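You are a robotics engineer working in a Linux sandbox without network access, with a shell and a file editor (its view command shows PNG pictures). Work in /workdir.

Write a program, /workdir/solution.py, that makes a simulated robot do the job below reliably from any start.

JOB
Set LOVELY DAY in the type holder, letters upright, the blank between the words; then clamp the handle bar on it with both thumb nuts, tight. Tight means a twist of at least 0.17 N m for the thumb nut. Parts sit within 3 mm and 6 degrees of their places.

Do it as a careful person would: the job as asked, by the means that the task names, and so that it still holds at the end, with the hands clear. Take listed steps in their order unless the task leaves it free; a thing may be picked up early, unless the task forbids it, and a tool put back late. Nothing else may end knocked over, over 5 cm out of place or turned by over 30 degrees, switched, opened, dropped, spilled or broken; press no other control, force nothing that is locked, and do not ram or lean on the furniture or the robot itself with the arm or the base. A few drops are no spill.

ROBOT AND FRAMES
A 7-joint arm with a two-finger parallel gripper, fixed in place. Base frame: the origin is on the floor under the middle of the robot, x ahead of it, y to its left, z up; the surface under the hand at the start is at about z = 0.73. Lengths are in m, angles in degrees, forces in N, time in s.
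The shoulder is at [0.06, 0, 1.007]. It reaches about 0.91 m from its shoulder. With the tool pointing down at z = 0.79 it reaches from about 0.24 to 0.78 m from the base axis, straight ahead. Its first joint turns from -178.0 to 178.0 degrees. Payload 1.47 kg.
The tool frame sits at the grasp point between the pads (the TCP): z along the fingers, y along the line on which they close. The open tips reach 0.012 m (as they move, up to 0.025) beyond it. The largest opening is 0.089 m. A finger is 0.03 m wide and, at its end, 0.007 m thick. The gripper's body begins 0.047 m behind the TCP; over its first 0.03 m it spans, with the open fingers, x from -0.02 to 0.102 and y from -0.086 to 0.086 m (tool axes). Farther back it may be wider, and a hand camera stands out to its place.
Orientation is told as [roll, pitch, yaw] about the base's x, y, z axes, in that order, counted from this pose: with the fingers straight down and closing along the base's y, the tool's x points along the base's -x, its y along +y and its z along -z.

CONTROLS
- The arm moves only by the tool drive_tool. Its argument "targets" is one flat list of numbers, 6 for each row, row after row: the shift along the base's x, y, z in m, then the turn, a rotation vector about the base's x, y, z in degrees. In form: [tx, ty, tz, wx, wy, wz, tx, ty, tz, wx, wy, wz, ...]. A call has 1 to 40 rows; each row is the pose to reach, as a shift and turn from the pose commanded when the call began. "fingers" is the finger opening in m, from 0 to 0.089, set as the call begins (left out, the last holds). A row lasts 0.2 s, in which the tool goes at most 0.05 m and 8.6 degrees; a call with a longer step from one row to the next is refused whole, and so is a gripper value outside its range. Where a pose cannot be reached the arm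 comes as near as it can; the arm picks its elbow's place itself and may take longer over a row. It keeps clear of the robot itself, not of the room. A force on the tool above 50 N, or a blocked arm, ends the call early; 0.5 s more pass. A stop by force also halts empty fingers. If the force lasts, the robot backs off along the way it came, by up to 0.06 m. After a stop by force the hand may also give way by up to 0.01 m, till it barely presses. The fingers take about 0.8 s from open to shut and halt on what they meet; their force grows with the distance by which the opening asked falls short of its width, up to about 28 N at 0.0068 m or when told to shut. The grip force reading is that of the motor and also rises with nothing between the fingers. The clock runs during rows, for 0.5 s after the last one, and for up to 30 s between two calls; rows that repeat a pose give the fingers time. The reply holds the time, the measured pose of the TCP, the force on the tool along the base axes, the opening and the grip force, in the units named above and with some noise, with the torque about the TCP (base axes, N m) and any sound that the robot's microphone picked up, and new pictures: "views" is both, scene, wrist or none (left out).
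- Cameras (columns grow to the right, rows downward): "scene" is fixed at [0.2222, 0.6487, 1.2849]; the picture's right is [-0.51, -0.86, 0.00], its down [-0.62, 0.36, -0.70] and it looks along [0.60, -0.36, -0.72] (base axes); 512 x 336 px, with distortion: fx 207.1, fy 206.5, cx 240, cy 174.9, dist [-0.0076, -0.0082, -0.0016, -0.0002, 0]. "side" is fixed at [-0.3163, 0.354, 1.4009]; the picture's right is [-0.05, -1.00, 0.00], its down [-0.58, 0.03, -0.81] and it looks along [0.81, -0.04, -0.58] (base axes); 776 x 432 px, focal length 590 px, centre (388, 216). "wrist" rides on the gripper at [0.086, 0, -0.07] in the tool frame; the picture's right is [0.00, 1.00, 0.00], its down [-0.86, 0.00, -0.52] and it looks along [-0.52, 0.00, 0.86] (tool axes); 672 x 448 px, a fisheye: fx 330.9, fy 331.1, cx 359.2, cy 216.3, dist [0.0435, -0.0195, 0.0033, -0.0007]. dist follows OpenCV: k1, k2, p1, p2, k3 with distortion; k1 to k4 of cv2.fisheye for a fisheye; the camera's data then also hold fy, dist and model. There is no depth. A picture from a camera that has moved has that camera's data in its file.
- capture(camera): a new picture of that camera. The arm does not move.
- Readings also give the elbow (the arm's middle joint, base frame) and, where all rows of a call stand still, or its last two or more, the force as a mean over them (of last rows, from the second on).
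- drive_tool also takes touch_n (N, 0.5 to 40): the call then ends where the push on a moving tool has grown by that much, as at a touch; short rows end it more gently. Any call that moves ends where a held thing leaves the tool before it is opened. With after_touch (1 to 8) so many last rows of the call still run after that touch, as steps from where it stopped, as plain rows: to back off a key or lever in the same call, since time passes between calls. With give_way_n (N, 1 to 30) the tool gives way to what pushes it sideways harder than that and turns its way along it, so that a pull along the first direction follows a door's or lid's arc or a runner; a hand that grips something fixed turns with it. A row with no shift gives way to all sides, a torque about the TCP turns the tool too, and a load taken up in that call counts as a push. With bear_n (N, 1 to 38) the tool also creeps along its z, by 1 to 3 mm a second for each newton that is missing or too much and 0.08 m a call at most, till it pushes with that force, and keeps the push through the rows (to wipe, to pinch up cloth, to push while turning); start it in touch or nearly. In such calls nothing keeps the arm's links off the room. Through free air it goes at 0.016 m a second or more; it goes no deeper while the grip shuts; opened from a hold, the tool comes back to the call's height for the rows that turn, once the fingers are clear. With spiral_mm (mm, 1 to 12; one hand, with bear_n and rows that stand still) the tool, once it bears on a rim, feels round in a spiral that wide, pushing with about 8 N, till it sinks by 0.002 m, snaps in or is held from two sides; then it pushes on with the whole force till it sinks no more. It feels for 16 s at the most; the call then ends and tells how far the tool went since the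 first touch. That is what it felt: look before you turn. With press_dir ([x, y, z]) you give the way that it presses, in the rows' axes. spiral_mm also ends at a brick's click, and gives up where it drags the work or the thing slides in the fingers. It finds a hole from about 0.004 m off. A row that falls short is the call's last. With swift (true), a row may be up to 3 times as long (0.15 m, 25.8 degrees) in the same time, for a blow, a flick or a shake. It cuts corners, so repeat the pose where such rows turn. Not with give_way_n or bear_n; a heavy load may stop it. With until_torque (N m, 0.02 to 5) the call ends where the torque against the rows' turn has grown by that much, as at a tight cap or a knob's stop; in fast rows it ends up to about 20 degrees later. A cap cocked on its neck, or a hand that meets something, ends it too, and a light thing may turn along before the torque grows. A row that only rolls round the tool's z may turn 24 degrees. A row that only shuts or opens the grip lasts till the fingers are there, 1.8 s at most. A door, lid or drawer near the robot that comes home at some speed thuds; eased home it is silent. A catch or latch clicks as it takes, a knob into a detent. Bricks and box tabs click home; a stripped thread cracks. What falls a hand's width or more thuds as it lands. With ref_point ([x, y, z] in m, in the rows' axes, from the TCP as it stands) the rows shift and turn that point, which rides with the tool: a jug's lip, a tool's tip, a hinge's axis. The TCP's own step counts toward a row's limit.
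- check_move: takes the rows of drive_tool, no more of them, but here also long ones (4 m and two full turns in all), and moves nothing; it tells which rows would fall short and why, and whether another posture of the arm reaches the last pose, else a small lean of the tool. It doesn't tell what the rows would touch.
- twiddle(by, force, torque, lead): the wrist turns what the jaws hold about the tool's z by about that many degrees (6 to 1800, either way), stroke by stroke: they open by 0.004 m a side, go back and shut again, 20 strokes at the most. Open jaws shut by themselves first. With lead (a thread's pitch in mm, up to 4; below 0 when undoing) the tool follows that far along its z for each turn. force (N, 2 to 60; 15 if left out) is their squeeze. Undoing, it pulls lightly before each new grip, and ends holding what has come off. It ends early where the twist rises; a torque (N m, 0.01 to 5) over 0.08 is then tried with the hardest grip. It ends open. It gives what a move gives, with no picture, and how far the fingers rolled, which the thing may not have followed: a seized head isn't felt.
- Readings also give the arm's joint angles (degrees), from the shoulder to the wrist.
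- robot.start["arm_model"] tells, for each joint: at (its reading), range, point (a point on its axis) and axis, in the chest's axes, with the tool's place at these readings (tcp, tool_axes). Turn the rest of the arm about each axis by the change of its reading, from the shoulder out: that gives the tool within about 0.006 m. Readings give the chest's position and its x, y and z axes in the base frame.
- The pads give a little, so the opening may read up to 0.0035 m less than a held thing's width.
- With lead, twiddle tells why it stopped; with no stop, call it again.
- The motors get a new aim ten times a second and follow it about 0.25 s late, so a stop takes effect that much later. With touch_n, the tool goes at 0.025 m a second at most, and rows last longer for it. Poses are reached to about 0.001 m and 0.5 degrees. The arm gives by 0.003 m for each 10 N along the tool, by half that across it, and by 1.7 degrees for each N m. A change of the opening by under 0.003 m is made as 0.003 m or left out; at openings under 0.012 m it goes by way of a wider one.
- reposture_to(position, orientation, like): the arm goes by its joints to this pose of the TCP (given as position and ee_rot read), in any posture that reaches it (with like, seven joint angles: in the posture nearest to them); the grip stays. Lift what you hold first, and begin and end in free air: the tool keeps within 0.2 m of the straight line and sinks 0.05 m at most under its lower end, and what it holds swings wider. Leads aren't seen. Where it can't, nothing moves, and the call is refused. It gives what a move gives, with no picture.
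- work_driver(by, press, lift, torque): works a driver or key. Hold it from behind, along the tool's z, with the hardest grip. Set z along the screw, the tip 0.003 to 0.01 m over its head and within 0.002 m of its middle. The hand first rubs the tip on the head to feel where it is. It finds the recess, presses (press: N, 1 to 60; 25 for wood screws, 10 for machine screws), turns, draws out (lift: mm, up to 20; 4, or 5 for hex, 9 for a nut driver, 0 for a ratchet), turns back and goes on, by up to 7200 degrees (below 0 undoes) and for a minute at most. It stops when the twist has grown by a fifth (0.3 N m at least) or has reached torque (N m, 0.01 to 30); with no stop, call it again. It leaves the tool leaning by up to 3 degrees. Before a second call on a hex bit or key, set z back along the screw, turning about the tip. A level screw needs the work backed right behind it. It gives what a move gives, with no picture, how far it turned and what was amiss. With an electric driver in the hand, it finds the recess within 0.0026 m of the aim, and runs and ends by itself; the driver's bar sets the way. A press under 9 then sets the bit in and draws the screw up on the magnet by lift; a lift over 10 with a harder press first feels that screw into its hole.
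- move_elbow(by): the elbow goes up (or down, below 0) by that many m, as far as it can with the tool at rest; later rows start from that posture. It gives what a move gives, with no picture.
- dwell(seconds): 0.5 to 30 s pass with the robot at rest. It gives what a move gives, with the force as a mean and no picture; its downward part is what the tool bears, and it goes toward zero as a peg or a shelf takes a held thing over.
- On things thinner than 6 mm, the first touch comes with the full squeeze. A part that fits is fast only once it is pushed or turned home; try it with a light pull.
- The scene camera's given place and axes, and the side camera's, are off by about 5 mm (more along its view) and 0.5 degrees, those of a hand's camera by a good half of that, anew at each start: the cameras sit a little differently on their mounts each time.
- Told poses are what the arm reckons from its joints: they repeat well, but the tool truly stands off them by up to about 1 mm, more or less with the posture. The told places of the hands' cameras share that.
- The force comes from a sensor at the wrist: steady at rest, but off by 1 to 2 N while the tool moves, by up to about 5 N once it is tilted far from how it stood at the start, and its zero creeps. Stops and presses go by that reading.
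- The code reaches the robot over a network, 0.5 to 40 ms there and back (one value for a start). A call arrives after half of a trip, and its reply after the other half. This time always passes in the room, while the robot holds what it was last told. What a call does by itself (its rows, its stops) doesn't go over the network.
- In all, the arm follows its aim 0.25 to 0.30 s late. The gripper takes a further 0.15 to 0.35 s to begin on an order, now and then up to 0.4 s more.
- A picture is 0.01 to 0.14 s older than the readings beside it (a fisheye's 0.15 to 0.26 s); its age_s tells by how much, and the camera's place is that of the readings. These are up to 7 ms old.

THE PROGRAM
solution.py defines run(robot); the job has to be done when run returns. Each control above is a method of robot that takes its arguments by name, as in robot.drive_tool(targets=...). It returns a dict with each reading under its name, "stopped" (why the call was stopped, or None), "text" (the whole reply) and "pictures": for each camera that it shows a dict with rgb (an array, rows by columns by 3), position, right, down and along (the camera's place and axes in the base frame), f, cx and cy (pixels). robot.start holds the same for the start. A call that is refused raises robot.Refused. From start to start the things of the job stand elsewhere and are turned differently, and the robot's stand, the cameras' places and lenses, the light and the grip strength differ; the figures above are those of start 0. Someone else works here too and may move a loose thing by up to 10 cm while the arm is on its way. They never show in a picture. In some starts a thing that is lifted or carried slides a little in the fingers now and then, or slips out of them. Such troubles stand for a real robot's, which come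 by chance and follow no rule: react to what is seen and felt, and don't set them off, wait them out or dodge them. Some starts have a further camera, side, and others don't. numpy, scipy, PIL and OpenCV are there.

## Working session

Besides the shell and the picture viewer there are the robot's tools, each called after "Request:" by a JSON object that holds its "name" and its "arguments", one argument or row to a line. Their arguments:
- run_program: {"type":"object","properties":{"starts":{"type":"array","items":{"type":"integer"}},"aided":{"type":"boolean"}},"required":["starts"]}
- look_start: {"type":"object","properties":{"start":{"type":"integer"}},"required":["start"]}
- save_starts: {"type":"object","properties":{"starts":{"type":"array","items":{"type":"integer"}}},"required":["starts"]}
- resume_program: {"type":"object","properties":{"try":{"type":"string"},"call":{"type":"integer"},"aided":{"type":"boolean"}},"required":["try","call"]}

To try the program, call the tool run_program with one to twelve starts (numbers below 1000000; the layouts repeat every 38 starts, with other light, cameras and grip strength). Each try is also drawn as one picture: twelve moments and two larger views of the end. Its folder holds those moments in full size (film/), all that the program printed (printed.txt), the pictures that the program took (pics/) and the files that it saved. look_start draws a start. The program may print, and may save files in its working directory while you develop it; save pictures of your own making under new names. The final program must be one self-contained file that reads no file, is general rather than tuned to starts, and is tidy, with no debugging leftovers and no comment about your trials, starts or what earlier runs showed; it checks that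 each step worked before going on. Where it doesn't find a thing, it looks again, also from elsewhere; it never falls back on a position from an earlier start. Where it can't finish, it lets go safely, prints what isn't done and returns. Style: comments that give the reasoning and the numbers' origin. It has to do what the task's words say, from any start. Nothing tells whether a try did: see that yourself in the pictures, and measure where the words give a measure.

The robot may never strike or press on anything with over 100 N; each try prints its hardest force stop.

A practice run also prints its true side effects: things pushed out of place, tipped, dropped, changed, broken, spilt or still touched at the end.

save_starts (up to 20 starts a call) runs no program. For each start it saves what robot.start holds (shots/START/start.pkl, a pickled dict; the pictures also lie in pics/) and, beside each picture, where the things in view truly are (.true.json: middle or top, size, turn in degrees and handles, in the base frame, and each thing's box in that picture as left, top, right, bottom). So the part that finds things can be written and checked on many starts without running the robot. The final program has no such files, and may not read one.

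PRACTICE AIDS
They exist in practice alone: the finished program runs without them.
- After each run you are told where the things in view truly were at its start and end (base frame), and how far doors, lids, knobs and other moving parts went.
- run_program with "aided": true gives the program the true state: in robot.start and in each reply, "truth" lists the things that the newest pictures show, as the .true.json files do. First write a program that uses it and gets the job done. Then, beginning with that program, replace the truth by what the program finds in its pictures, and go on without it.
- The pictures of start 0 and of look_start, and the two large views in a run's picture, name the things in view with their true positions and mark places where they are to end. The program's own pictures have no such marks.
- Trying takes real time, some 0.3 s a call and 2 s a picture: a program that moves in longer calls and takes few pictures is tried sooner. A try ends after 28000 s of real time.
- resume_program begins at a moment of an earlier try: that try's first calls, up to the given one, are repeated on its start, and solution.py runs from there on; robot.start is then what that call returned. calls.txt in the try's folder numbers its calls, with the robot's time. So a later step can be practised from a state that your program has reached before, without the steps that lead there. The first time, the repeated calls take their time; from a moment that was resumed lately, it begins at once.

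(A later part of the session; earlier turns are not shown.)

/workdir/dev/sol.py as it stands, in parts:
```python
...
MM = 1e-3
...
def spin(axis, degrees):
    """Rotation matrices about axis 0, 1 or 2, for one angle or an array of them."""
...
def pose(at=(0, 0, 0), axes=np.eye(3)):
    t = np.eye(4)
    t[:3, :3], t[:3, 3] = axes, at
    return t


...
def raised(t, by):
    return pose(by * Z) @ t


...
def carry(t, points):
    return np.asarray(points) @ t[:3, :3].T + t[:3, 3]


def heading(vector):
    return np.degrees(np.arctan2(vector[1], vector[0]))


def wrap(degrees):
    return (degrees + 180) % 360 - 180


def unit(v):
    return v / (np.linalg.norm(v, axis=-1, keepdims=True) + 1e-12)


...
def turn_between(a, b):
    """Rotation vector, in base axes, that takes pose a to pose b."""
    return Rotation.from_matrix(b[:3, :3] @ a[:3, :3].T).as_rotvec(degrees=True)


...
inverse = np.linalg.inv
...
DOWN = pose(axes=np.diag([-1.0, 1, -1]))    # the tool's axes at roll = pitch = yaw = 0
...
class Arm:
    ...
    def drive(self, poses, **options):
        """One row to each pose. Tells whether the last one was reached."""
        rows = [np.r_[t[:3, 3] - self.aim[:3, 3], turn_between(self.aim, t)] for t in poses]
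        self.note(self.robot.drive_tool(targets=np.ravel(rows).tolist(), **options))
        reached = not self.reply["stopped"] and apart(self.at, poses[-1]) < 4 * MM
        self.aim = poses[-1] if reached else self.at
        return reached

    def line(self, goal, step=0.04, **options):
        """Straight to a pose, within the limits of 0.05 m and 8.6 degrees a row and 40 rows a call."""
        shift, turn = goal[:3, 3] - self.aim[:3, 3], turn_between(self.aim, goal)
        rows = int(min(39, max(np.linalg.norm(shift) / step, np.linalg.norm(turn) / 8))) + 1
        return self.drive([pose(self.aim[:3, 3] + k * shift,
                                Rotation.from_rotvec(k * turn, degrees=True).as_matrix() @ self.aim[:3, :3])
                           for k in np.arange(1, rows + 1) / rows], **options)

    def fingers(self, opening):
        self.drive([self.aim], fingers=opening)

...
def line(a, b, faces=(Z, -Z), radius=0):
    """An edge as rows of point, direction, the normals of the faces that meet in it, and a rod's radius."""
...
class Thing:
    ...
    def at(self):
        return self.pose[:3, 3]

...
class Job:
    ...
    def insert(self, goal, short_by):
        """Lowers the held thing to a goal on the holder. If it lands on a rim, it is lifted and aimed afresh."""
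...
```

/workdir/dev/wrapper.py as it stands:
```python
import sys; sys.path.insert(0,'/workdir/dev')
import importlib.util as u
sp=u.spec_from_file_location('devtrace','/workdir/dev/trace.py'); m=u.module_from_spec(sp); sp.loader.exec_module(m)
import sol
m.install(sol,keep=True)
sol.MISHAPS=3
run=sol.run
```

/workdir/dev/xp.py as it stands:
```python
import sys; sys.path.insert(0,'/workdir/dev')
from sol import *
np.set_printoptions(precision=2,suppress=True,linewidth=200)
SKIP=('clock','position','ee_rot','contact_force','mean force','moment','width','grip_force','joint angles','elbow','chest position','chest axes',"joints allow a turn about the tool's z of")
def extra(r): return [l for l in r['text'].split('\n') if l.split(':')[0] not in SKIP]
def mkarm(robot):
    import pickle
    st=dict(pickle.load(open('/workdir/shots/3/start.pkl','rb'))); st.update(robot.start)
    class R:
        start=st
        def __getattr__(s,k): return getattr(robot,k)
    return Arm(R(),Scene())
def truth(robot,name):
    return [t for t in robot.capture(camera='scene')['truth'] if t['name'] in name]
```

Request:
{"name": "resume_program", "arguments": {
  "try": "023_start41",
  "call": 426,
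  "aided": true
}}

```text
start 41: the program ran to its end; ended at 1180 s after 308 calls; force stops 0; side effects: none; picture: runs/025_start41/film.png
truly, at the start (base frame, m): type holder middle [0.418, -0.138, 0.756], turned 129.0 degrees; letter block middle [0.298, 0.15, 0.747], turned 90.0 degrees; letter block middle [0.537, 0.019, 0.747], turned 3.0 degrees; letter block middle [0.347, 0.104, 0.747], turned -103.0 degrees; blank block middle [0.605, 0.212, 0.745], turned -35.0 degrees; letter block middle [0.569, -0.018, 0.747], turned -103.0 degrees; letter block middle [0.612, 0.009, 0.747], turned -15.0 degrees; letter block middle [0.359, 0.054, 0.747], turned 116.0 degrees; letter block middle [0.402, 0.027, 0.747], turned -65.0 degrees; letter block middle [0.633, 0.289, 0.747], turned -16.0 degrees; letter block middle [0.534, 0.311, 0.747], turned -172.0 degrees; handle bar middle [0.624, -0.194, 0.757], turned -94.0 degrees; thumb nut middle [0.54, -0.29, 0.738], turned -38.0 degrees; thumb nut middle [0.456, -0.43, 0.738], turned 159.0 degrees; nut block middle [0.465, -0.337, 0.741], turned -90.0 degrees; light switch rocker middle [0.686, -0.55, 1.143], turned to 7.0 degrees (shut -7.0, open 7.0)
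truly, at the end (base frame, m): type holder middle [0.418, -0.137, 0.756], turned 129.0 degrees; letter block middle [0.463, -0.192, 0.748], turned -51.0 degrees; letter block middle [0.425, -0.145, 0.748], turned -51.0 degrees; letter block middle [0.399, -0.114, 0.748], turned -51.0 degrees; blank block middle [0.437, -0.161, 0.749], turned 129.0 degrees; letter block middle [0.412, -0.13, 0.748], turned -51.0 degrees; letter block middle [0.45, -0.176, 0.748], turned -51.0 degrees; letter block middle [0.374, -0.083, 0.748], turned -51.0 degrees; letter block middle [0.475, -0.208, 0.748], turned -51.0 degrees; letter block middle [0.387, -0.099, 0.748], turned -51.0 degrees; letter block middle [0.361, -0.068, 0.748], turned -51.0 degrees; handle bar middle [0.418, -0.137, 0.792], turned 129.0 degrees; thumb nut middle [0.493, -0.229, 0.781], turned -3.0 degrees; thumb nut middle [0.344, -0.046, 0.781], turned -75.0 degrees; type rest middle [0.465, 0.138, 0.739], turned -90.0 degrees; nut block middle [0.465, -0.337, 0.741], turned -90.0 degrees
truly, parts that move: light switch rocker turns from -7 (shut) to 7 (open) degrees: 7 at the start, 7 to 7 on the way, 7 at the end
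129.0)] [(0.782, 153.0), (0.781, -75.0)]
 0.19 -0.03 0.19 -0.02 F [ 0.5  1.  -0.5] hold -0.06 free -0.00 [([0.418, -0.137, 0.756], 129.0)] [(0.782, 153.0), (0.781, -75.0)]
 0.22 -0.09 0.17 -0.08 F [-0.4 -0.4 -0.2] hold -0.07 free -0.01 [([0.418, -0.137, 0.756], 129.0)] [(0.782, 153.0), (0.781, -75.0)]
 0.30 F [-8.4  6.3  4.5] hold 0.24 free -0.00 [([0.418, -0.137, 0.756], 129.0)] [(0.782, 153.0), (0.781, -76.0)]
nut 1 to 0.25
 0.15 0.21 0.19 0.19 F [-3.8  1.8  1.1] hold 0.11 free -0.00 [([0.418, -0.137, 0.756], 129.0)] [(0.782, 64.0), (0.781, -76.0)]
 0.22 0.24 0.26 F [-2.5  0.2  0.4] hold 0.15 free -0.01 [([0.418, -0.137, 0.756], 129.0)] [(0.781, -3.0), (0.781, -76.0)]
nut 0 to 0.25
 0.19 -0.10 0.23 -0.06 F [-4.  -1.1  1.6] hold -0.06 free -0.01 [([0.418, -0.137, 0.756], 129.0)] [(0.781, -3.0), (0.781, -76.0)]
 0.21 -0.03 0.16 -0.10 F [-4.5 -1.4  1.4] hold -0.03 free 0.00 [([0.418, -0.137, 0.756], 129.0)] [(0.781, -3.0), (0.781, -76.0)]
 0.21 -0.15 0.21 -0.12 F [-4.3  0.9  1.5] hold -0.10 free -0.01 [([0.418, -0.137, 0.756], 129.0)] [(0.781, -3.0), (0.781, -75.0)]
 0.15 -0.06 0.20 -0.05 F [-2.8  1.2  0.3] hold -0.16 free -0.01 [([0.418, -0.137, 0.756], 129.0)] [(0.781, -3.0), (0.781, -75.0)]
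 0.20 -0.12 0.17 -0.10 F [-2.4  1.1  0.9] hold -0.02 free 0.00 [([0.418, -0.137, 0.756], 129.0)] [(0.781, -3.0), (0.781, -75.0)]
 0.19 0.00 0.18 -0.05 F [-2.  1.  0.] hold -0.15 free 0.00 [([0.418, -0.137, 0.756], 129.0)] [(0.781, -3.0), (0.781, -75.0)]
 0.20 -0.12 0.16 -0.02 F [-3.1 -1.9  1.2] hold -0.09 free -0.01 [([0.418, -0.137, 0.756], 129.0)] [(0.781, -3.0), (0.781, -75.0)]
 0.20 0.01 0.19 -0.06 F [-2.7 -0.8  1.7] hold -0.10 free -0.01 [([0.418, -0.137, 0.756], 129.0)] [(0.781, -3.0), (0.781, -75.0)]
 0.19 0.01 0.20 -0.04 F [-0.6  1.2  0.1] hold -0.08 free -0.01 [([0.418, -0.137, 0.756], 129.0)] [(0.781, -3.0), (0.781, -75.0)]
 0.19 -0.05 0.18 -0.04 F [-1.7 -1.8  0.5] hold -0.07 free -0.01 [([0.418, -0.137, 0.756], 129.0)] [(0.781, -3.0), (0.781, -75.0)]
 0.21 0.01 0.15 -0.12 F [-1.6  0.6  0.6] hold -0.01 free -0.01 [([0.418, -0.137, 0.756], 129.0)] [(0.781, -3.0), (0.781, -75.0)]
 0.18 -0.02 0.19 0.04 F [-0.1  0.5  0.1] hold -0.00 free -0.00 [([0.418, -0.137, 0.756], 129.0)] [(0.781, -3.0), (0.781, -75.0)]
 0.19 -0.05 0.17 0.03 F [-0.3  0.7 -0.3] hold -0.12 free -0.01 [([0.418, -0.137, 0.756], 129.0)] [(0.781, -3.0), (0.781, -75.0)]
 0.20 0.02 0.15 -0.03 F [ 0.  -0.2 -0.1] hold -0.02 free -0.00 [([0.418, -0.137, 0.756], 129.0)] [(0.781, -3.0), (0.781, -75.0)]
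```

```bash
cd /workdir
head -42 runs/025_start41/printed.txt | sed 's/\[(\[0.418, -0.137, 0.756\], 129.0)\]//' | cut -c1-150
```

```text
nut 0 to 0.08
 0.01 0.02 F [-3.9 -4.3  0.9] hold 0.02 free 0.00  [(0.782, 2.0), (0.782, 151.0)]
 0.02 0.03 F [-3.5 -4.   2.2] hold 0.02 free 0.00  [(0.782, 2.0), (0.782, 61.0)]
 0.02 0.03 F [-2.3 -3.7  0.8] hold 0.01 free -0.00  [(0.782, 2.0), (0.782, -29.0)]
 0.02 0.03 F [-2.9 -4.5  1.1] hold 0.04 free -0.00  [(0.782, 2.0), (0.781, -118.0)]
 0.03 0.02 F [-2.  -4.5  0.8] hold 0.02 free 0.00  [(0.782, 2.0), (0.781, 151.0)]
 0.03 0.04 F [-3.1 -2.8  0.2] hold 0.02 free 0.00  [(0.782, 2.0), (0.781, 61.0)]
 -0.01 0.04 F [-3.1 -1.9  0.5] hold 0.02 free 0.00  [(0.782, 2.0), (0.781, -29.0)]
 0.16 F [-1.3 -3.2  0.3] hold 0.09 free 0.00  [(0.782, 2.0), (0.781, -72.0)]
nut 1 to 0.08
 0.04 0.05 F [-3.6 -0.2  0.6] hold 0.04 free -0.00  [(0.782, -74.0), (0.781, -72.0)]
 0.05 0.07 F [-3.5 -1.3  1. ] hold 0.05 free 0.01  [(0.782, -163.0), (0.781, -72.0)]
 0.12 F [ 0.1  0.6 -0.4] hold 0.05 free 0.01  [(0.782, 152.0), (0.781, -72.0)]
nut 0 to 0.25
 0.11 0.24 0.17 0.20 F [-3.9 -0.5  1.2] hold 0.12 free -0.00  [(0.782, 152.0), (0.781, -72.0)]
 0.18 0.20 0.15 0.13 F [-1.7  2.5 -0.1] hold 0.16 free 0.01  [(0.782, 152.0), (0.781, -73.0)]
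 0.19 0.17 0.19 0.13 F [-1.7 -0.7 -0.5] hold -0.01 free -0.00  [(0.782, 152.0), (0.781, -73.0)]
 0.12 0.02 0.17 0.11 F [-1.3  0.3 -0.4] hold 0.02 free -0.00  [(0.782, 152.0), (0.781, -74.0)]
 0.20 0.06 0.16 0.04 F [-0.8  1.7 -0.4] hold -0.08 free 0.01  [(0.782, 152.0), (0.781, -74.0)]
 0.16 0.05 0.13 0.05 F [-0.1 -0.7 -0.2] hold -0.07 free 0.00  [(0.782, 153.0), (0.781, -74.0)]
 0.18 0.01 0.15 -0.05 F [-0.4  0.9 -0.2] hold -0.08 free 0.00  [(0.782, 153.0), (0.781, -75.0)]
 0.20 -0.11 0.19 0.03 F [-0.7 -0.5 -0.1] hold -0.04 free 0.00  [(0.782, 153.0), (0.781, -75.0)]
 0.16 -0.02 0.19 -0.08 F [-1.5  1.   0.9] hold -0.15 free -0.01  [(0.782, 153.0), (0.781, -75.0)]
 0.18 -0.03 0.18 -0.10 F [-0.8  1.2  0.6] hold -0.09 free -0.00  [(0.782, 153.0), (0.781, -75.0)]
 0.19 -0.03 0.19 -0.02 F [ 0.5  1.  -0.5] hold -0.06 free -0.00  [(0.782, 153.0), (0.781, -75.0)]
 0.22 -0.09 0.17 -0.08 F [-0.4 -0.4 -0.2] hold -0.07 free -0.01  [(0.782, 153.0), (0.781, -75.0)]
 0.30 F [-8.4  6.3  4.5] hold 0.24 free -0.00  [(0.782, 153.0), (0.781, -76.0)]
nut 1 to 0.25
 0.15 0.21 0.19 0.19 F [-3.8  1.8  1.1] hold 0.11 free -0.00  [(0.782, 64.0), (0.781, -76.0)]
 0.22 0.24 0.26 F [-2.5  0.2  0.4] hold 0.15 free -0.01  [(0.781, -3.0), (0.781, -76.0)]
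nut 0 to 0.25
 0.19 -0.10 0.23 -0.06 F [-4.  -1.1  1.6] hold -0.06 free -0.01  [(0.781, -3.0), (0.781, -76.0)]
 0.21 -0.03 0.16 -0.10 F [-4.5 -1.4  1.4] hold -0.03 free 0.00  [(0.781, -3.0), (0.781, -76.0)]
 0.21 -0.15 0.21 -0.12 F [-4.3  0.9  1.5] hold -0.10 free -0.01  [(0.781, -3.0), (0.781, -75.0)]
 0.15 -0.06 0.20 -0.05 F [-2.8  1.2  0.3] hold -0.16 free -0.01  [(0.781, -3.0), (0.781, -75.0)]
 0.20 -0.12 0.17 -0.10 F [-2.4  1.1  0.9] hold -0.02 free 0.00  [(0.781, -3.0), (0.781, -75.0)]
 0.19 0.00 0.18 -0.05 F [-2.  1.  0.] hold -0.15 free 0.00  [(0.781, -3.0), (0.781, -75.0)]
 0.20 -0.12 0.16 -0.02 F [-3.1 -1.9  1.2] hold -0.09 free -0.01  [(0.781, -3.0), (0.781, -75.0)]
 0.20 0.01 0.19 -0.06 F [-2.7 -0.8  1.7] hold -0.10 free -0.01  [(0.781, -3.0), (0.781, -75.0)]
 0.19 0.01 0.20 -0.04 F [-0.6  1.2  0.1] hold -0.08 free -0.01  [(0.781, -3.0), (0.781, -75.0)]
 0.19 -0.05 0.18 -0.04 F [-1.7 -1.8  0.5] hold -0.07 free -0.01  [(0.781, -3.0), (0.781, -75.0)]
 0.21 0.01 0.15 -0.12 F [-1.6  0.6  0.6] hold -0.01 free -0.01  [(0.781, -3.0), (0.781, -75.0)]
```

```bash
cd /workdir; cat > solution.py <<'EOF'
import sys; sys.path.insert(0,'/workdir/dev')
from xp import *
def run(robot):
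    arm=mkarm(robot)
    def tr(): return [(t['name'][:3],t['centre'],t['yaw'],t['tilt']) for t in truth(robot,('thumb nut','type holder','handle bar'))]
    T=tr()
    nuts=sorted([np.array(t[1]) for t in T if t[0]=='thu'],key=lambda p:np.linalg.norm(p-arm.at[:3,3]))
    yaw=heading(arm.at[:3,0]); out=unit((nuts[0]-nuts[1])*[1,1,0]); base=min((heading(out),heading(-out)),key=lambda h:abs(wrap(h-yaw)))
    def work(k,off,half,bite,n,step,lim=9,until=None):
        c=nuts[k]; c[2]=.7815; out=unit((nuts[k]-nuts[1-k])*[1,1,0])
        def tool(th): return pose(c+(0.0085-bite+0.025)*Z+off*spin(2,th)@out,spin(2,base+th+180))@DOWN
        def tq(): return arm.reply['moment'][2]+np.cross(arm.at[:3,3]-c,arm.force)[2]
        if np.linalg.norm(arm.at[:2,3]-c[:2])>.03: arm.line(raised(arm.aim,.05)); arm.line(raised(tool(half),0.05))
        arm.line(tool(half),touch_n=4)
        print('nut',k,'off',off,'bite',bite,'until',until); top=0
        for i in range(n):
            s=''; A=np.linspace(half,-half,int(2*half/step)+1)
            if step>80: arm.drive([arm.aim]+[tool(a) for a in np.linspace(half,-half,5)[1:]],fingers=0,swift=True); a1=-half; s='%.2f'%tq()
            elif until:
                arm.fingers(0); arm.drive([tool(a) for a in A[1:]],until_torque=until); a1=turn_between(tool(0),arm.at)[2]; s='%.0f %.2f %s'%(half-a1,tq(),(arm.reply['stopped'] or '')[:60])
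            else:
                arm.fingers(0)
                for a1 in A[1:]: arm.drive([tool(a1)]); s+=' %.2f'%tq(); top=max(top,tq())
            s+=' F %s g %.0f'%(arm.force,arm.reply['grip_force'])
            arm.drive([arm.aim]+[tool(a) for a in np.linspace(a1,half,5)[1:]],fingers=.032,swift=True)
            if step<80 or i==n-1: T=tr(); print(s,[t[2] for t in T])
            if top>lim: break
    work(0,.009,45,.010,6,90); work(1,.009,45,.010,2,90)
    work(0,0,24,.010,5,8,lim=.15); work(1,0,24,.010,8,8,lim=.2)
    work(0,0,24,.010,3,6); work(0,0,24,.014,2,6); work(0,.009,24,.014,2,6); work(0,0,24,.012,2,3,until=.22)
    work(1,0,24,.012,6,3,until=.22); work(1,0,24,.012,4,6)
EOF
```

```text
(no output)
```

Request:
{"name": "resume_program", "arguments": {
  "try": "023_start41",
  "call": 426,
  "aided": true
}}

```text
start 41: the program ran to its end; ended at 1088 s after 264 calls; force stops 0; side effects: none; picture: runs/026_start41/film.png
truly, at the start (base frame, m): type holder middle [0.418, -0.138, 0.756], turned 129.0 degrees; letter block middle [0.298, 0.15, 0.747], turned 90.0 degrees; letter block middle [0.537, 0.019, 0.747], turned 3.0 degrees; letter block middle [0.347, 0.104, 0.747], turned -103.0 degrees; blank block middle [0.605, 0.212, 0.745], turned -35.0 degrees; letter block middle [0.569, -0.018, 0.747], turned -103.0 degrees; letter block middle [0.612, 0.009, 0.747], turned -15.0 degrees; letter block middle [0.359, 0.054, 0.747], turned 116.0 degrees; letter block middle [0.402, 0.027, 0.747], turned -65.0 degrees; letter block middle [0.633, 0.289, 0.747], turned -16.0 degrees; letter block middle [0.534, 0.311, 0.747], turned -172.0 degrees; handle bar middle [0.624, -0.194, 0.757], turned -94.0 degrees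; thumb nut middle [0.54, -0.29, 0.738], turned -38.0 degrees; thumb nut middle [0.456, -0.43, 0.738], turned 159.0 degrees; nut block middle [0.465, -0.337, 0.741], turned -90.0 degrees; light switch rocker middle [0.686, -0.55, 1.143], turned to 7.0 degrees (shut -7.0, open 7.0)
truly, at the end (base frame, m): type holder middle [0.418, -0.137, 0.756], turned 129.0 degrees; letter block middle [0.462, -0.192, 0.748], turned -51.0 degrees; letter block middle [0.425, -0.145, 0.748], turned -52.0 degrees; letter block middle [0.4, -0.114, 0.748], turned -51.0 degrees; blank block middle [0.437, -0.16, 0.749], turned 129.0 degrees; letter block middle [0.412, -0.13, 0.748], turned -51.0 degrees; letter block middle [0.45, -0.176, 0.748], turned -52.0 degrees; letter block middle [0.374, -0.083, 0.748], turned -51.0 degrees; letter block middle [0.475, -0.208, 0.748], turned -51.0 degrees; letter block middle [0.387, -0.098, 0.748], turned -51.0 degrees; letter block middle [0.362, -0.068, 0.748], turned -51.0 degrees; handle bar middle [0.418, -0.137, 0.792], turned 129.0 degrees; thumb nut middle [0.492, -0.229, 0.781], turned 160.0 degrees; thumb nut middle [0.344, -0.045, 0.781], turned -37.0 degrees; nut block middle [0.465, -0.337, 0.741], turned -90.0 degrees; type rest middle [0.465, 0.138, 0.739], turned -90.0 degrees
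truly, parts that move: light switch rocker turns from -7 (shut) to 7 (open) degrees: 7 at the start, 7 to 7 on the way, 7 at the end
129.0, 38.0, -35.0]
 0.09 0.10 0.10 0.17 0.04 0.17 F [-3.2 -1.5 -0.1] g 28 [129.0, 129.0, -7.0, -35.0]
 0.12 0.13 0.13 0.17 0.16 0.18 F [-3.6 -1.5 -0.5] g 28 [129.0, 129.0, -51.0, -35.0]
 0.16 0.16 0.14 0.22 0.22 0.21 F [-3.7 -1.1  0.6] g 28 [129.0, 129.0, -96.0, -35.0]
nut 0 off 0 bite 0.01 until None
 0.22 0.12 0.06 0.00 0.06 0.38 0.31 0.25 F [-2.9 -1.5  0.4] g 27 [129.0, 129.0, -96.0, -35.0]
 0.21 0.15 0.06 0.00 0.06 0.36 0.29 0.24 F [-3.2 -0.6  1. ] g 28 [129.0, 129.0, -96.0, -36.0]
 0.23 0.15 0.07 -0.04 -0.01 0.41 0.32 0.26 F [-3.1 -1.8  0.7] g 27 [129.0, 129.0, -96.0, -36.0]
nut 0 off 0 bite 0.014 until None
 0.20 0.05 0.06 -0.02 -0.10 0.45 0.32 0.19 F [-0.4  0.4 -2.1] g 28 [129.0, 129.0, -96.0, -36.0]
 0.19 0.13 0.08 0.02 -0.01 0.43 0.28 0.23 F [ 1.4 -0.8 -4.2] g 28 [129.0, 129.0, -96.0, -37.0]
nut 0 off 0.009 bite 0.014 until None
 0.22 0.15 0.09 -0.03 -0.02 0.44 0.34 0.23 F [-0.1  1.  -0.9] g 28 [129.0, 129.0, -96.0, -37.0]
 0.23 0.13 0.09 0.00 -0.08 0.36 0.29 0.24 F [-0.4  2.3 -2.4] g 28 [129.0, 129.0, -96.0, -37.0]
nut 0 off 0 bite 0.012 until 0.22
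34 -0.15 stopped in row 14: the torque grew by the amount asked; the  F [-0.3 -0.2 -0.3] g 28 [129.0, 129.0, -96.0, -37.0]
0 -0.02 stopped in row 2: the torque grew by the amount asked; the c F [-0.1  0.3  0.4] g 28 [129.0, 129.0, -96.0, -37.0]
nut 1 off 0 bite 0.012 until 0.22
2 -0.18 stopped in row 3: the torque grew by the amount asked; the c F [-0.9  1.  -0.1] g 28 [129.0, 129.0, -96.0, -37.0]
3 -0.20 stopped in row 3: the torque grew by the amount asked; the c F [-0.5  0.5  0. ] g 28 [129.0, 129.0, -96.0, -37.0]
3 -0.15 stopped in row 3: the torque grew by the amount asked; the c F [-0.4  0.3 -0.3] g 28 [129.0, 129.0, -97.0, -37.0]
3 -0.13 stopped in row 3: the torque grew by the amount asked; the c F [-0.3  0.6  0.2] g 28 [129.0, 129.0, -97.0, -37.0]
3 -0.15 stopped in row 3: the torque grew by the amount asked; the c F [-0.3  0.6 -0.3] g 28 [129.0, 129.0, -97.0, -37.0]
3 -0.18 stopped in row 3: the torque grew by the amount asked; the c F [-0.3  0.1 -0.1] g 28 [129.0, 129.0, -97.0, -37.0]
nut 1 off 0 bite 0.012 until None
 0.24 0.21 0.25 0.26 0.23 0.30 0.28 0.33 F [-3.4 -3.7  0.9] g 28 [129.0, 129.0, -140.0, -37.0]
 0.30 0.33 0.32 0.33 0.37 0.36 0.40 0.41 F [-3.5 -3.8  1.1] g 27 [129.0, 129.0, 177.0, -37.0]
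 0.42 0.35 0.34 0.28 0.25 0.20 0.13 0.06 F [-3.7 -2.2  0. ] g 28 [129.0, 129.0, 161.0, -37.0]
 -0.04 -0.13 0.38 0.33 0.26 0.19 0.14 0.05 F [-2.9 -3.5 -0.2] g 28 [129.0, 129.0, 160.0, -37.0]
```

```bash
cd /workdir
head -19 runs/026_start41/printed.txt | cut -c1-130
```

```text
nut 0 off 0.009 bite 0.01 until None
0.03 F [-2.4 -5.5  0.8] g 28 [129.0, 129.0, 2.0, 61.0]
nut 1 off 0.009 bite 0.01 until None
0.02 F [-3.7  0.9  0.6] g 27 [129.0, 129.0, -176.0, 61.0]
nut 0 off 0 bite 0.01 until None
 0.03 0.03 0.02 -0.01 0.03 0.04 F [-3.1 -1.5  1.3] g 28 [129.0, 130.0, -176.0, 13.0]
 0.03 0.03 0.02 0.02 0.11 0.16 F [-3.7 -2.6  1.1] g 28 [129.0, 130.0, -176.0, -35.0]
nut 1 off 0 bite 0.01 until None
 0.04 0.04 0.02 0.04 0.05 0.06 F [-0.4 -0.3 -0.5] g 28 [129.0, 129.0, 135.0, -35.0]
 0.06 0.05 0.05 0.06 0.06 0.08 F [-3.3 -0.7  0.3] g 28 [129.0, 129.0, 85.0, -35.0]
 0.07 0.10 0.08 0.07 0.08 0.09 F [-3.  -0.7  1. ] g 28 [129.0, 129.0, 38.0, -35.0]
 0.09 0.10 0.10 0.17 0.04 0.17 F [-3.2 -1.5 -0.1] g 28 [129.0, 129.0, -7.0, -35.0]
 0.12 0.13 0.13 0.17 0.16 0.18 F [-3.6 -1.5 -0.5] g 28 [129.0, 129.0, -51.0, -35.0]
 0.16 0.16 0.14 0.22 0.22 0.21 F [-3.7 -1.1  0.6] g 28 [129.0, 129.0, -96.0, -35.0]
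nut 0 off 0 bite 0.01 until None
 0.22 0.12 0.06 0.00 0.06 0.38 0.31 0.25 F [-2.9 -1.5  0.4] g 27 [129.0, 129.0, -96.0, -35.0]
 0.21 0.15 0.06 0.00 0.06 0.36 0.29 0.24 F [-3.2 -0.6  1. ] g 28 [129.0, 129.0, -96.0, -36.0]
 0.23 0.15 0.07 -0.04 -0.01 0.41 0.32 0.26 F [-3.1 -1.8  0.7] g 27 [129.0, 129.0, -96.0, -36.0]
nut 0 off 0 bite 0.014 until None
```

```bash
cd /workdir; awk '$2>124 && $2<130' runs/023_start39/calls.txt; cat > solution.py <<'EOF'
import sys; sys.path.insert(0,'/workdir/dev')
from xp import *
def run(robot):
    arm=mkarm(robot)
    def tr():
        T=robot.capture(camera='wrist')['truth']
        h=[t for t in T if t['name']=='type holder'][0]
        b=min((t for t in T if t['name']=='letter block'),key=lambda t:np.linalg.norm(t['centre']-carry(arm.at,(0,0,.03))))
        return h,b
    h,b=tr(); print(h,b)
    H=pose(h['centre'],spin(2,h['yaw'])); top=arm.aim
    grip=inverse(arm.at)@pose(b['centre'])
    seat=carry(H,(0.03,0,0)); seat[2]=.7478
    tool=pose(seat-carry(top,grip[:3,3]))@top
    for mode in ('spiral','give'):
      for off in ((0,0),(1.5,0),(-1.5,0),(0,1.8),(2.5,2),(-3,-1)):
        t=pose(H[:3,:2]@off*MM)@tool
        arm.line(raised(t,.035)); t0=arm.reply['clock']
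        if mode=='give':
            arm.line(raised(t,.021)); arm.line(t,step=.002,give_way_n=1.5,touch_n=8); s0=0; ex=extra(arm.reply)
        else:
            arm.line(t,touch_n=4); s0=(arm.at[2,3]-t[2,3])/MM; ex=''
            if s0>2:
                arm.drive([arm.aim]*2,bear_n=8,spiral_mm=4,press_dir=[0,0,-1]); ex=extra(arm.reply)
        print(mode,off,'first %.1f'%s0,'end',(arm.at[:3,3]-tool[:3,3])@H[:3,:3]/MM,'rot',turn_between(tool,arm.at),arm.force,'%.0f s'%(arm.reply['clock']-t0),[e[:150] for e in ex])
        arm.aim=arm.at; arm.line(raised(arm.at,.035),step=.01)
        h,b=tr(); print('    ',h['centre'],h['yaw'],'block',b['yaw'],b['tilt'],(carry(inverse(arm.at),b['centre'])-grip[:3,3])/MM)
        H2=pose(h['centre'],spin(2,h['yaw'])); tool=pose((H2[:3,3]-H[:3,3]))@tool; H=H2
EOF
```

```text
57 125.8 s reposture_to
58 126.6 s drive_tool
```

Request:
{"name": "resume_program", "arguments": {
  "try": "023_start39",
  "call": 58,
  "aided": true
}}

```text
start 39: the program ran to its end; ended at 209 s after 60 calls; force stops 0; side effects: type o is still touched; picture: runs/027_start39/film.png
truly, at the start (base frame, m): type holder middle [0.562, 0.221, 0.756], turned -45.0 degrees; letter block middle [0.613, 0.321, 0.747], turned -59.0 degrees; letter block middle [0.347, 0.208, 0.747], turned 132.0 degrees; letter block middle [0.685, 0.094, 0.747], turned 80.0 degrees; blank block middle [0.266, 0.415, 0.745], turned 35.0 degrees; letter block middle [0.519, 0.183, 0.747], turned 141.0 degrees; letter block middle [0.366, 0.258, 0.747], turned 161.0 degrees; letter block middle [0.56, 0.111, 0.747], turned -180.0 degrees; letter block middle [0.554, 0.348, 0.747], turned 139.0 degrees; letter block middle [0.513, 0.491, 0.747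], turned -179.0 degrees; letter block middle [0.538, 0.06, 0.747], turned -81.0 degrees; handle bar middle [0.74, 0.215, 0.757], turned 141.0 degrees; thumb nut middle [0.853, 0.058, 0.738], turned -133.0 degrees; thumb nut middle [0.602, -0.009, 0.738], turned 162.0 degrees; type rest middle [0.408, 0.391, 0.739], turned -45.0 degrees
truly, at the end (base frame, m): type holder middle [0.562, 0.221, 0.756], turned -45.0 degrees; letter block middle [0.613, 0.321, 0.747], turned -59.0 degrees; letter block middle [0.347, 0.208, 0.747], turned 132.0 degrees; letter block middle [0.685, 0.094, 0.747], turned 80.0 degrees; blank block middle [0.266, 0.415, 0.745], turned 35.0 degrees; letter block middle [0.519, 0.183, 0.747], turned 141.0 degrees; letter block middle [0.366, 0.258, 0.747], turned 161.0 degrees; letter block middle [0.582, 0.201, 0.8], turned -45.0 degrees; letter block middle [0.554, 0.348, 0.747], turned 139.0 degrees; letter block middle [0.513, 0.491, 0.747], turned -179.0 degrees; letter block middle [0.499, 0.284, 0.748], turned -45.0 degrees; handle bar middle [0.74, 0.215, 0.757], turned 141.0 degrees; thumb nut middle [0.853, 0.058, 0.738], turned -133.0 degrees; thumb nut middle [0.602, -0.009, 0.738], turned 162.0 degrees; nut block middle [0.744, 0.055, 0.741], turned -45.0 degrees; type rest middle [0.408, 0.391, 0.739], turned -45.0 degrees
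 one']
     [0.562, 0.221, 0.756] -45.0 block -44.0 0 [-0.65  0.05 -0.2 ]
spiral (2.5, 2) first 15.6 end [ 0.55  0.14 -1.  ] rot [0.07 0.07 0.1 ] [-2.56 -1.16  6.65] 10 s ['the tool went since the first touch: [-0.0029, -0.0003, -0.0165]', 'stopped in row 2: it sank and bears again, or is held from two sides; the commanded pose is now the measured one']
     [0.562, 0.221, 0.756] -45.0 block -45.0 0 [-0.13  0.5  -0.3 ]
spiral (-3, -1) first 15.2 end [-0.23 -0.35 -1.2 ] rot [ 0.21 -0.35  0.4 ] [ 0.28 -0.69  5.85] 8 s ['the tool went since the first touch: [0.0016, -0.0013, -0.0165]', 'stopped in row 2: it sank and bears again, or is held from two sides; the commanded pose is now the measured one']
     [0.562, 0.221, 0.756] -45.0 block -45.0 0 [-0.    0.08 -1.7 ]
give (0, 0) first 0.0 end [ 0.33 -0.07  0.  ] rot [ 0.14 -0.   -0.1 ] [-0.1 -0.1  0.2] 4 s []
     [0.562, 0.221, 0.756] -45.0 block -45.0 0 [-0.27 -0.46 -1.2 ]
give (1.5, 0) first 0.0 end [ 0.62  0.49 13.9 ] rot [ 0.14 -0.   -0.1 ] [-0.4 -0.2  0.2] 3 s ["stopped in row 8: the force on the tool changed by as much as was asked; the commanded pose now lies on the row's line, as far along as the tool got"]
     [0.562, 0.221, 0.756] -45.0 block -45.0 0 [-0.19  0.6  -1.1 ]
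give (-1.5, 0) first 0.0 end [-0.73  0.28 13.5 ] rot [ 0.14 -0.   -0.1 ] [-0.6 -0.4  0.2] 3 s ["stopped in row 8: the force on the tool changed by as much as was asked; the commanded pose now lies on the row's line, as far along as the tool got"]
     [0.562, 0.221, 0.756] -45.0 block -45.0 0 [-0.2  -0.05 -1.8 ]
give (0, 1.8) first 0.0 end [ 0.48  0.78 14.1 ] rot [ 0.14 -0.   -0.1 ] [-0.5 -0.5  0.1] 2 s ["stopped in row 7: the force on the tool changed by as much as was asked; the commanded pose now lies on the row's line, as far along as the tool got"]
     [0.562, 0.221, 0.756] -45.0 block -45.0 0 [-0.34 -0.53 -1.6 ]
give (2.5, 2) first 0.0 end [ 2.6   2.62 17.8 ] rot [ 0.14 -0.   -0.1 ] [-0.4 -0.5  0.2] 2 s ["stopped in row 5: the force on the tool changed by as much as was asked; the commanded pose now lies on the row's line, as far along as the tool got"]
     [0.562, 0.221, 0.756] -45.0 block -45.0 0 [ 0.02  0.02 -1.3 ]
give (-3, -1) first 0.0 end [-2.28 -0.14 15.  ] rot [ 0.14 -0.   -0.1 ] [-0.2  0.   0.3] 3 s ["stopped in row 7: the force on the tool changed by as much as was asked; the commanded pose now lies on the row's line, as far along as the tool got"]
     [0.562, 0.221, 0.756] -45.0 block -45.0 0 [-0.83  0.25 -1.7 ]
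```

```bash
cd /workdir; d=$(ls -d runs/027*); cut -c1-330 $d/printed.txt | head -14
```

```text
{'name': 'type holder', 'centre': [0.562, 0.221, 0.756], 'size': [0.264, 0.052, 0.052], 'yaw': -45.0, 'tilt': 0, 'foot_top_z': [0.73, 0.782]} {'name': 'letter block', 'centre': [0.512, 0.271, 0.851], 'size': [0.016, 0.02, 0.034], 'yaw': -45.0, 'tilt': 0, 'foot_top_z': [0.835, 0.868]}
spiral (0, 0) first 0.3 end [-0.02  0.14  0.3 ] rot [-0.07  0.07 -0.  ] [ 0.2 -0.2  0. ] 2 s []
     [0.562, 0.221, 0.756] -45.0 block -45.0 0 [-0.35  0.55  0.3 ]
spiral (1.5, 0) first 14.6 end [ 0.69 -0.42 -0.5 ] rot [ 0.35  0.35 -0.1 ] [-2.29 -0.06  4.82] 5 s ['the tool went since the first touch: [-0.001, -0.0007, -0.0153]', 'stopped in row 2: it sank and bears again, or is held from two sides; the commanded pose is now the measured one']
     [0.562, 0.221, 0.756] -45.0 block -45.0 0 [ 0.37  0.07 -0.39]
spiral (-1.5, 0) first 14.5 end [-0.73  0.   -0.5 ] rot [-0.35 -0.49  0.  ] [-1.04 -1.97  3.85] 5 s ['the tool went since the first touch: [-0.0003, -0.0002, -0.0149]', 'stopped in row 2: it sank and bears again, or is held from two sides; the commanded pose is now the measured one']
     [0.562, 0.221, 0.756] -45.0 block -45.0 1 [-0.37 -0.32 -0.4 ]
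spiral (0, 1.8) first 15.9 end [-0.37 -0.07 -0.6 ] rot [-0.14 -0.    0.6 ] [-2.34 -2.48  6.74] 10 s ['the tool went since the first touch: [-0.002, -0.0013, -0.0165]', 'stopped in row 2: it sank and bears again, or is held from two sides; the commanded pose is now the measured one']
     [0.562, 0.221, 0.756] -45.0 block -44.0 0 [-0.65  0.05 -0.2 ]
spiral (2.5, 2) first 15.6 end [ 0.55  0.14 -1.  ] rot [0.07 0.07 0.1 ] [-2.56 -1.16  6.65] 10 s ['the tool went since the first touch: [-0.0029, -0.0003, -0.0165]', 'stopped in row 2: it sank and bears again, or is held from two sides; the commanded pose is now the measured one']
     [0.562, 0.221, 0.756] -45.0 block -45.0 0 [-0.13  0.5  -0.3 ]
spiral (-3, -1) first 15.2 end [-0.23 -0.35 -1.2 ] rot [ 0.21 -0.35  0.4 ] [ 0.28 -0.69  5.85] 8 s ['the tool went since the first touch: [0.0016, -0.0013, -0.0165]', 'stopped in row 2: it sank and bears again, or is held from two sides; the commanded pose is now the measured one']
     [0.562, 0.221, 0.756] -45.0 block -45.0 0 [-0.    0.08 -1.7 ]
give (0, 0) first 0.0 end [ 0.33 -0.07  0.  ] rot [ 0.14 -0.   -0.1 ] [-0.1 -0.1  0.2] 4 s []
```

```bash
cd /workdir
sed -n '/line does not/,$p' runs/023_start44/trace.txt | grep -v "lower short -\?0\.\|held" | cut -c1-125 | head -24; tail -8 runs/023_start44/trace.txt | cut -c1-130; awk '$2>334 && $2<386' runs/023_start44/calls.txt | tr '\n' ';' | cut -c1-200; ls runs/023_start44/pics | grep png | tr '\n' ' ' | cut -c600-1500
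```

```text
  334 LET GO 0.0888 None | the line does not read as it should
  386 SURVEY 15 holder rest block bar ? L ? O V E ? ? ? nut nut _~
  386 PICK ? [521.0 202.0 746.7] tilt 0 grip [-0.0  0.0 30.8] w 20
  423    refit ? m 0.77 d [-0.2  0.2  0.0] r [0.0 0.0 1.7] ERR [ 0.8  0.2 -1.3] yaw 2 tilt 0/0
  429 PARK [382.6 147.1 746.8]
  443    refit ? m 0.75 d [-1.1 -0.5  0.0] r [ 0.0  0.0 -1.1] ERR [-0.5 -0.4 -0.2] yaw -1 tilt 0/0
  443 PICK ? [575.0 144.7 746.7] tilt 0 grip [ 0.0  0.0 30.8] w 20
  451    refit ? m 0.80 d [ 0.7 -0.3  0.0] r [ 0.0  0.0 -0.7] ERR [ 0.7  0.5 -1.3] yaw -0 tilt 0/0
  457 PARK [615.9 -86.3 746.8]
  468    refit ? m 0.74 d [-0.5  0.3  0.0] r [ 0.0  0.0 -1.2] ERR [ 0.4 -0.0 -0.2] yaw -1 tilt 0/0
  468 PICK ? [560.6 160.0 746.7] tilt 0 grip [-0.0  0.0 30.8] w 20
  472    refit ? m 0.56 d [-4.8  4.6  0.0] r [ 0.0  0.0 -1.7] ERR [ 7.8 -8.5 -1.3] yaw -1 tilt 0/0
  479 PARK [149.2 550.1 746.8]
  490    refit ? m 0.52 d [-10.8  -5.2   0.0] r [ 0.0  0.0 -7.4] ERR [-0.5  0.9 -0.2] yaw -7 tilt 0/0
  490 PICK ? [548.7 172.8 746.7] tilt 0 grip [ 0.0 -0.0 30.8] w 20
  496    refit ? m 0.62 d [-6.3  6.2  0.0] r [0.0 0.0 0.0] ERR [ 49.4 -52.0  -1.3] yaw -0 tilt 0/0
  501 LET GO 0.0 None | the letter block is not in the fingers
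  553 SURVEY 15 holder rest block bar Y L L O Y V D A E nut nut _
  553 PICK L [372.2 130.5 746.7] tilt 0 grip [ 0.0  0.0 30.8] w 20
  589    refit L m 0.98 d [ 0.2 -0.1  0.0] r [0.0 0.0 0.2] ERR [ 0.4  0.4 -0.3] yaw 0 tilt 0/0
  599 LET GO 0.02 None | the letter block is no longer where it was
  499    lower short 0.2 xy [ 0.2 -0.1] tilt 0 [ 0.6  0.2 -0.1] 
  501 LET GO 0.0 None | the letter block is not in the fingers
  553 SURVEY 15 holder rest block bar Y L L O Y V D A E nut nut _
  553 PICK L [372.2 130.5 746.7] tilt 0 grip [ 0.0  0.0 30.8] w 20
  589    refit L m 0.98 d [ 0.2 -0.1  0.0] r [0.0 0.0 0.2] ERR [ 0.4  0.4 -0.3] yaw 0 tilt 0/0
  592    lower short 0.2 xy [ 0.1 -0.1] tilt 0 [0.7 0.0 0.2] 
  599 LET GO 0.02 None | the letter block is no longer where it was
  606    lower short 0.4 xy [0.3 0.0] tilt 0 [0.0 0.3 0.0] 
193 335.2 s drive_tool;194 335.9 s drive_tool;195 336.7 s drive_tool;196 338.8 s reposture_to;197 339.6 s drive_tool;198 342.0 s reposture_to;199 343.5 s drive_tool;200 345.6 s reposture_to;201 347.2 
g 185_wrist.png 189_wrist.png 195_wrist.png 202_wrist.png 205_wrist.png 212_wrist.png 218_wrist.png 222_wrist.png 224_wrist.png 229_wrist.png 231_wrist.png 234_wrist.png 236_wrist.png 238_wrist.png 240_wrist.png 242_wrist.png 244_wrist.png 247_wrist.png 249_wrist.png 251_wrist.png 253_wrist.png 255_wrist.png 257_wrist.png 260_wrist.png 264_wrist.png 270_wrist.png 276_wrist.png 279_wrist.png 285_wrist.png 291_wrist.png 294_wrist.png 300_wrist.png 306_wrist.png 309_wrist.png 317_wrist.png 319_wrist.png 321_wrist.png 324_wrist.png 326_wrist.png 328_wrist.png 330_wrist.png 332_wrist.png 334_wrist.png 336_wrist.png 339_wrist.png 341_wrist.png 343_wrist.png 345_wrist.png 347_wrist.png 351_wrist.png 357_wrist.png 
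```

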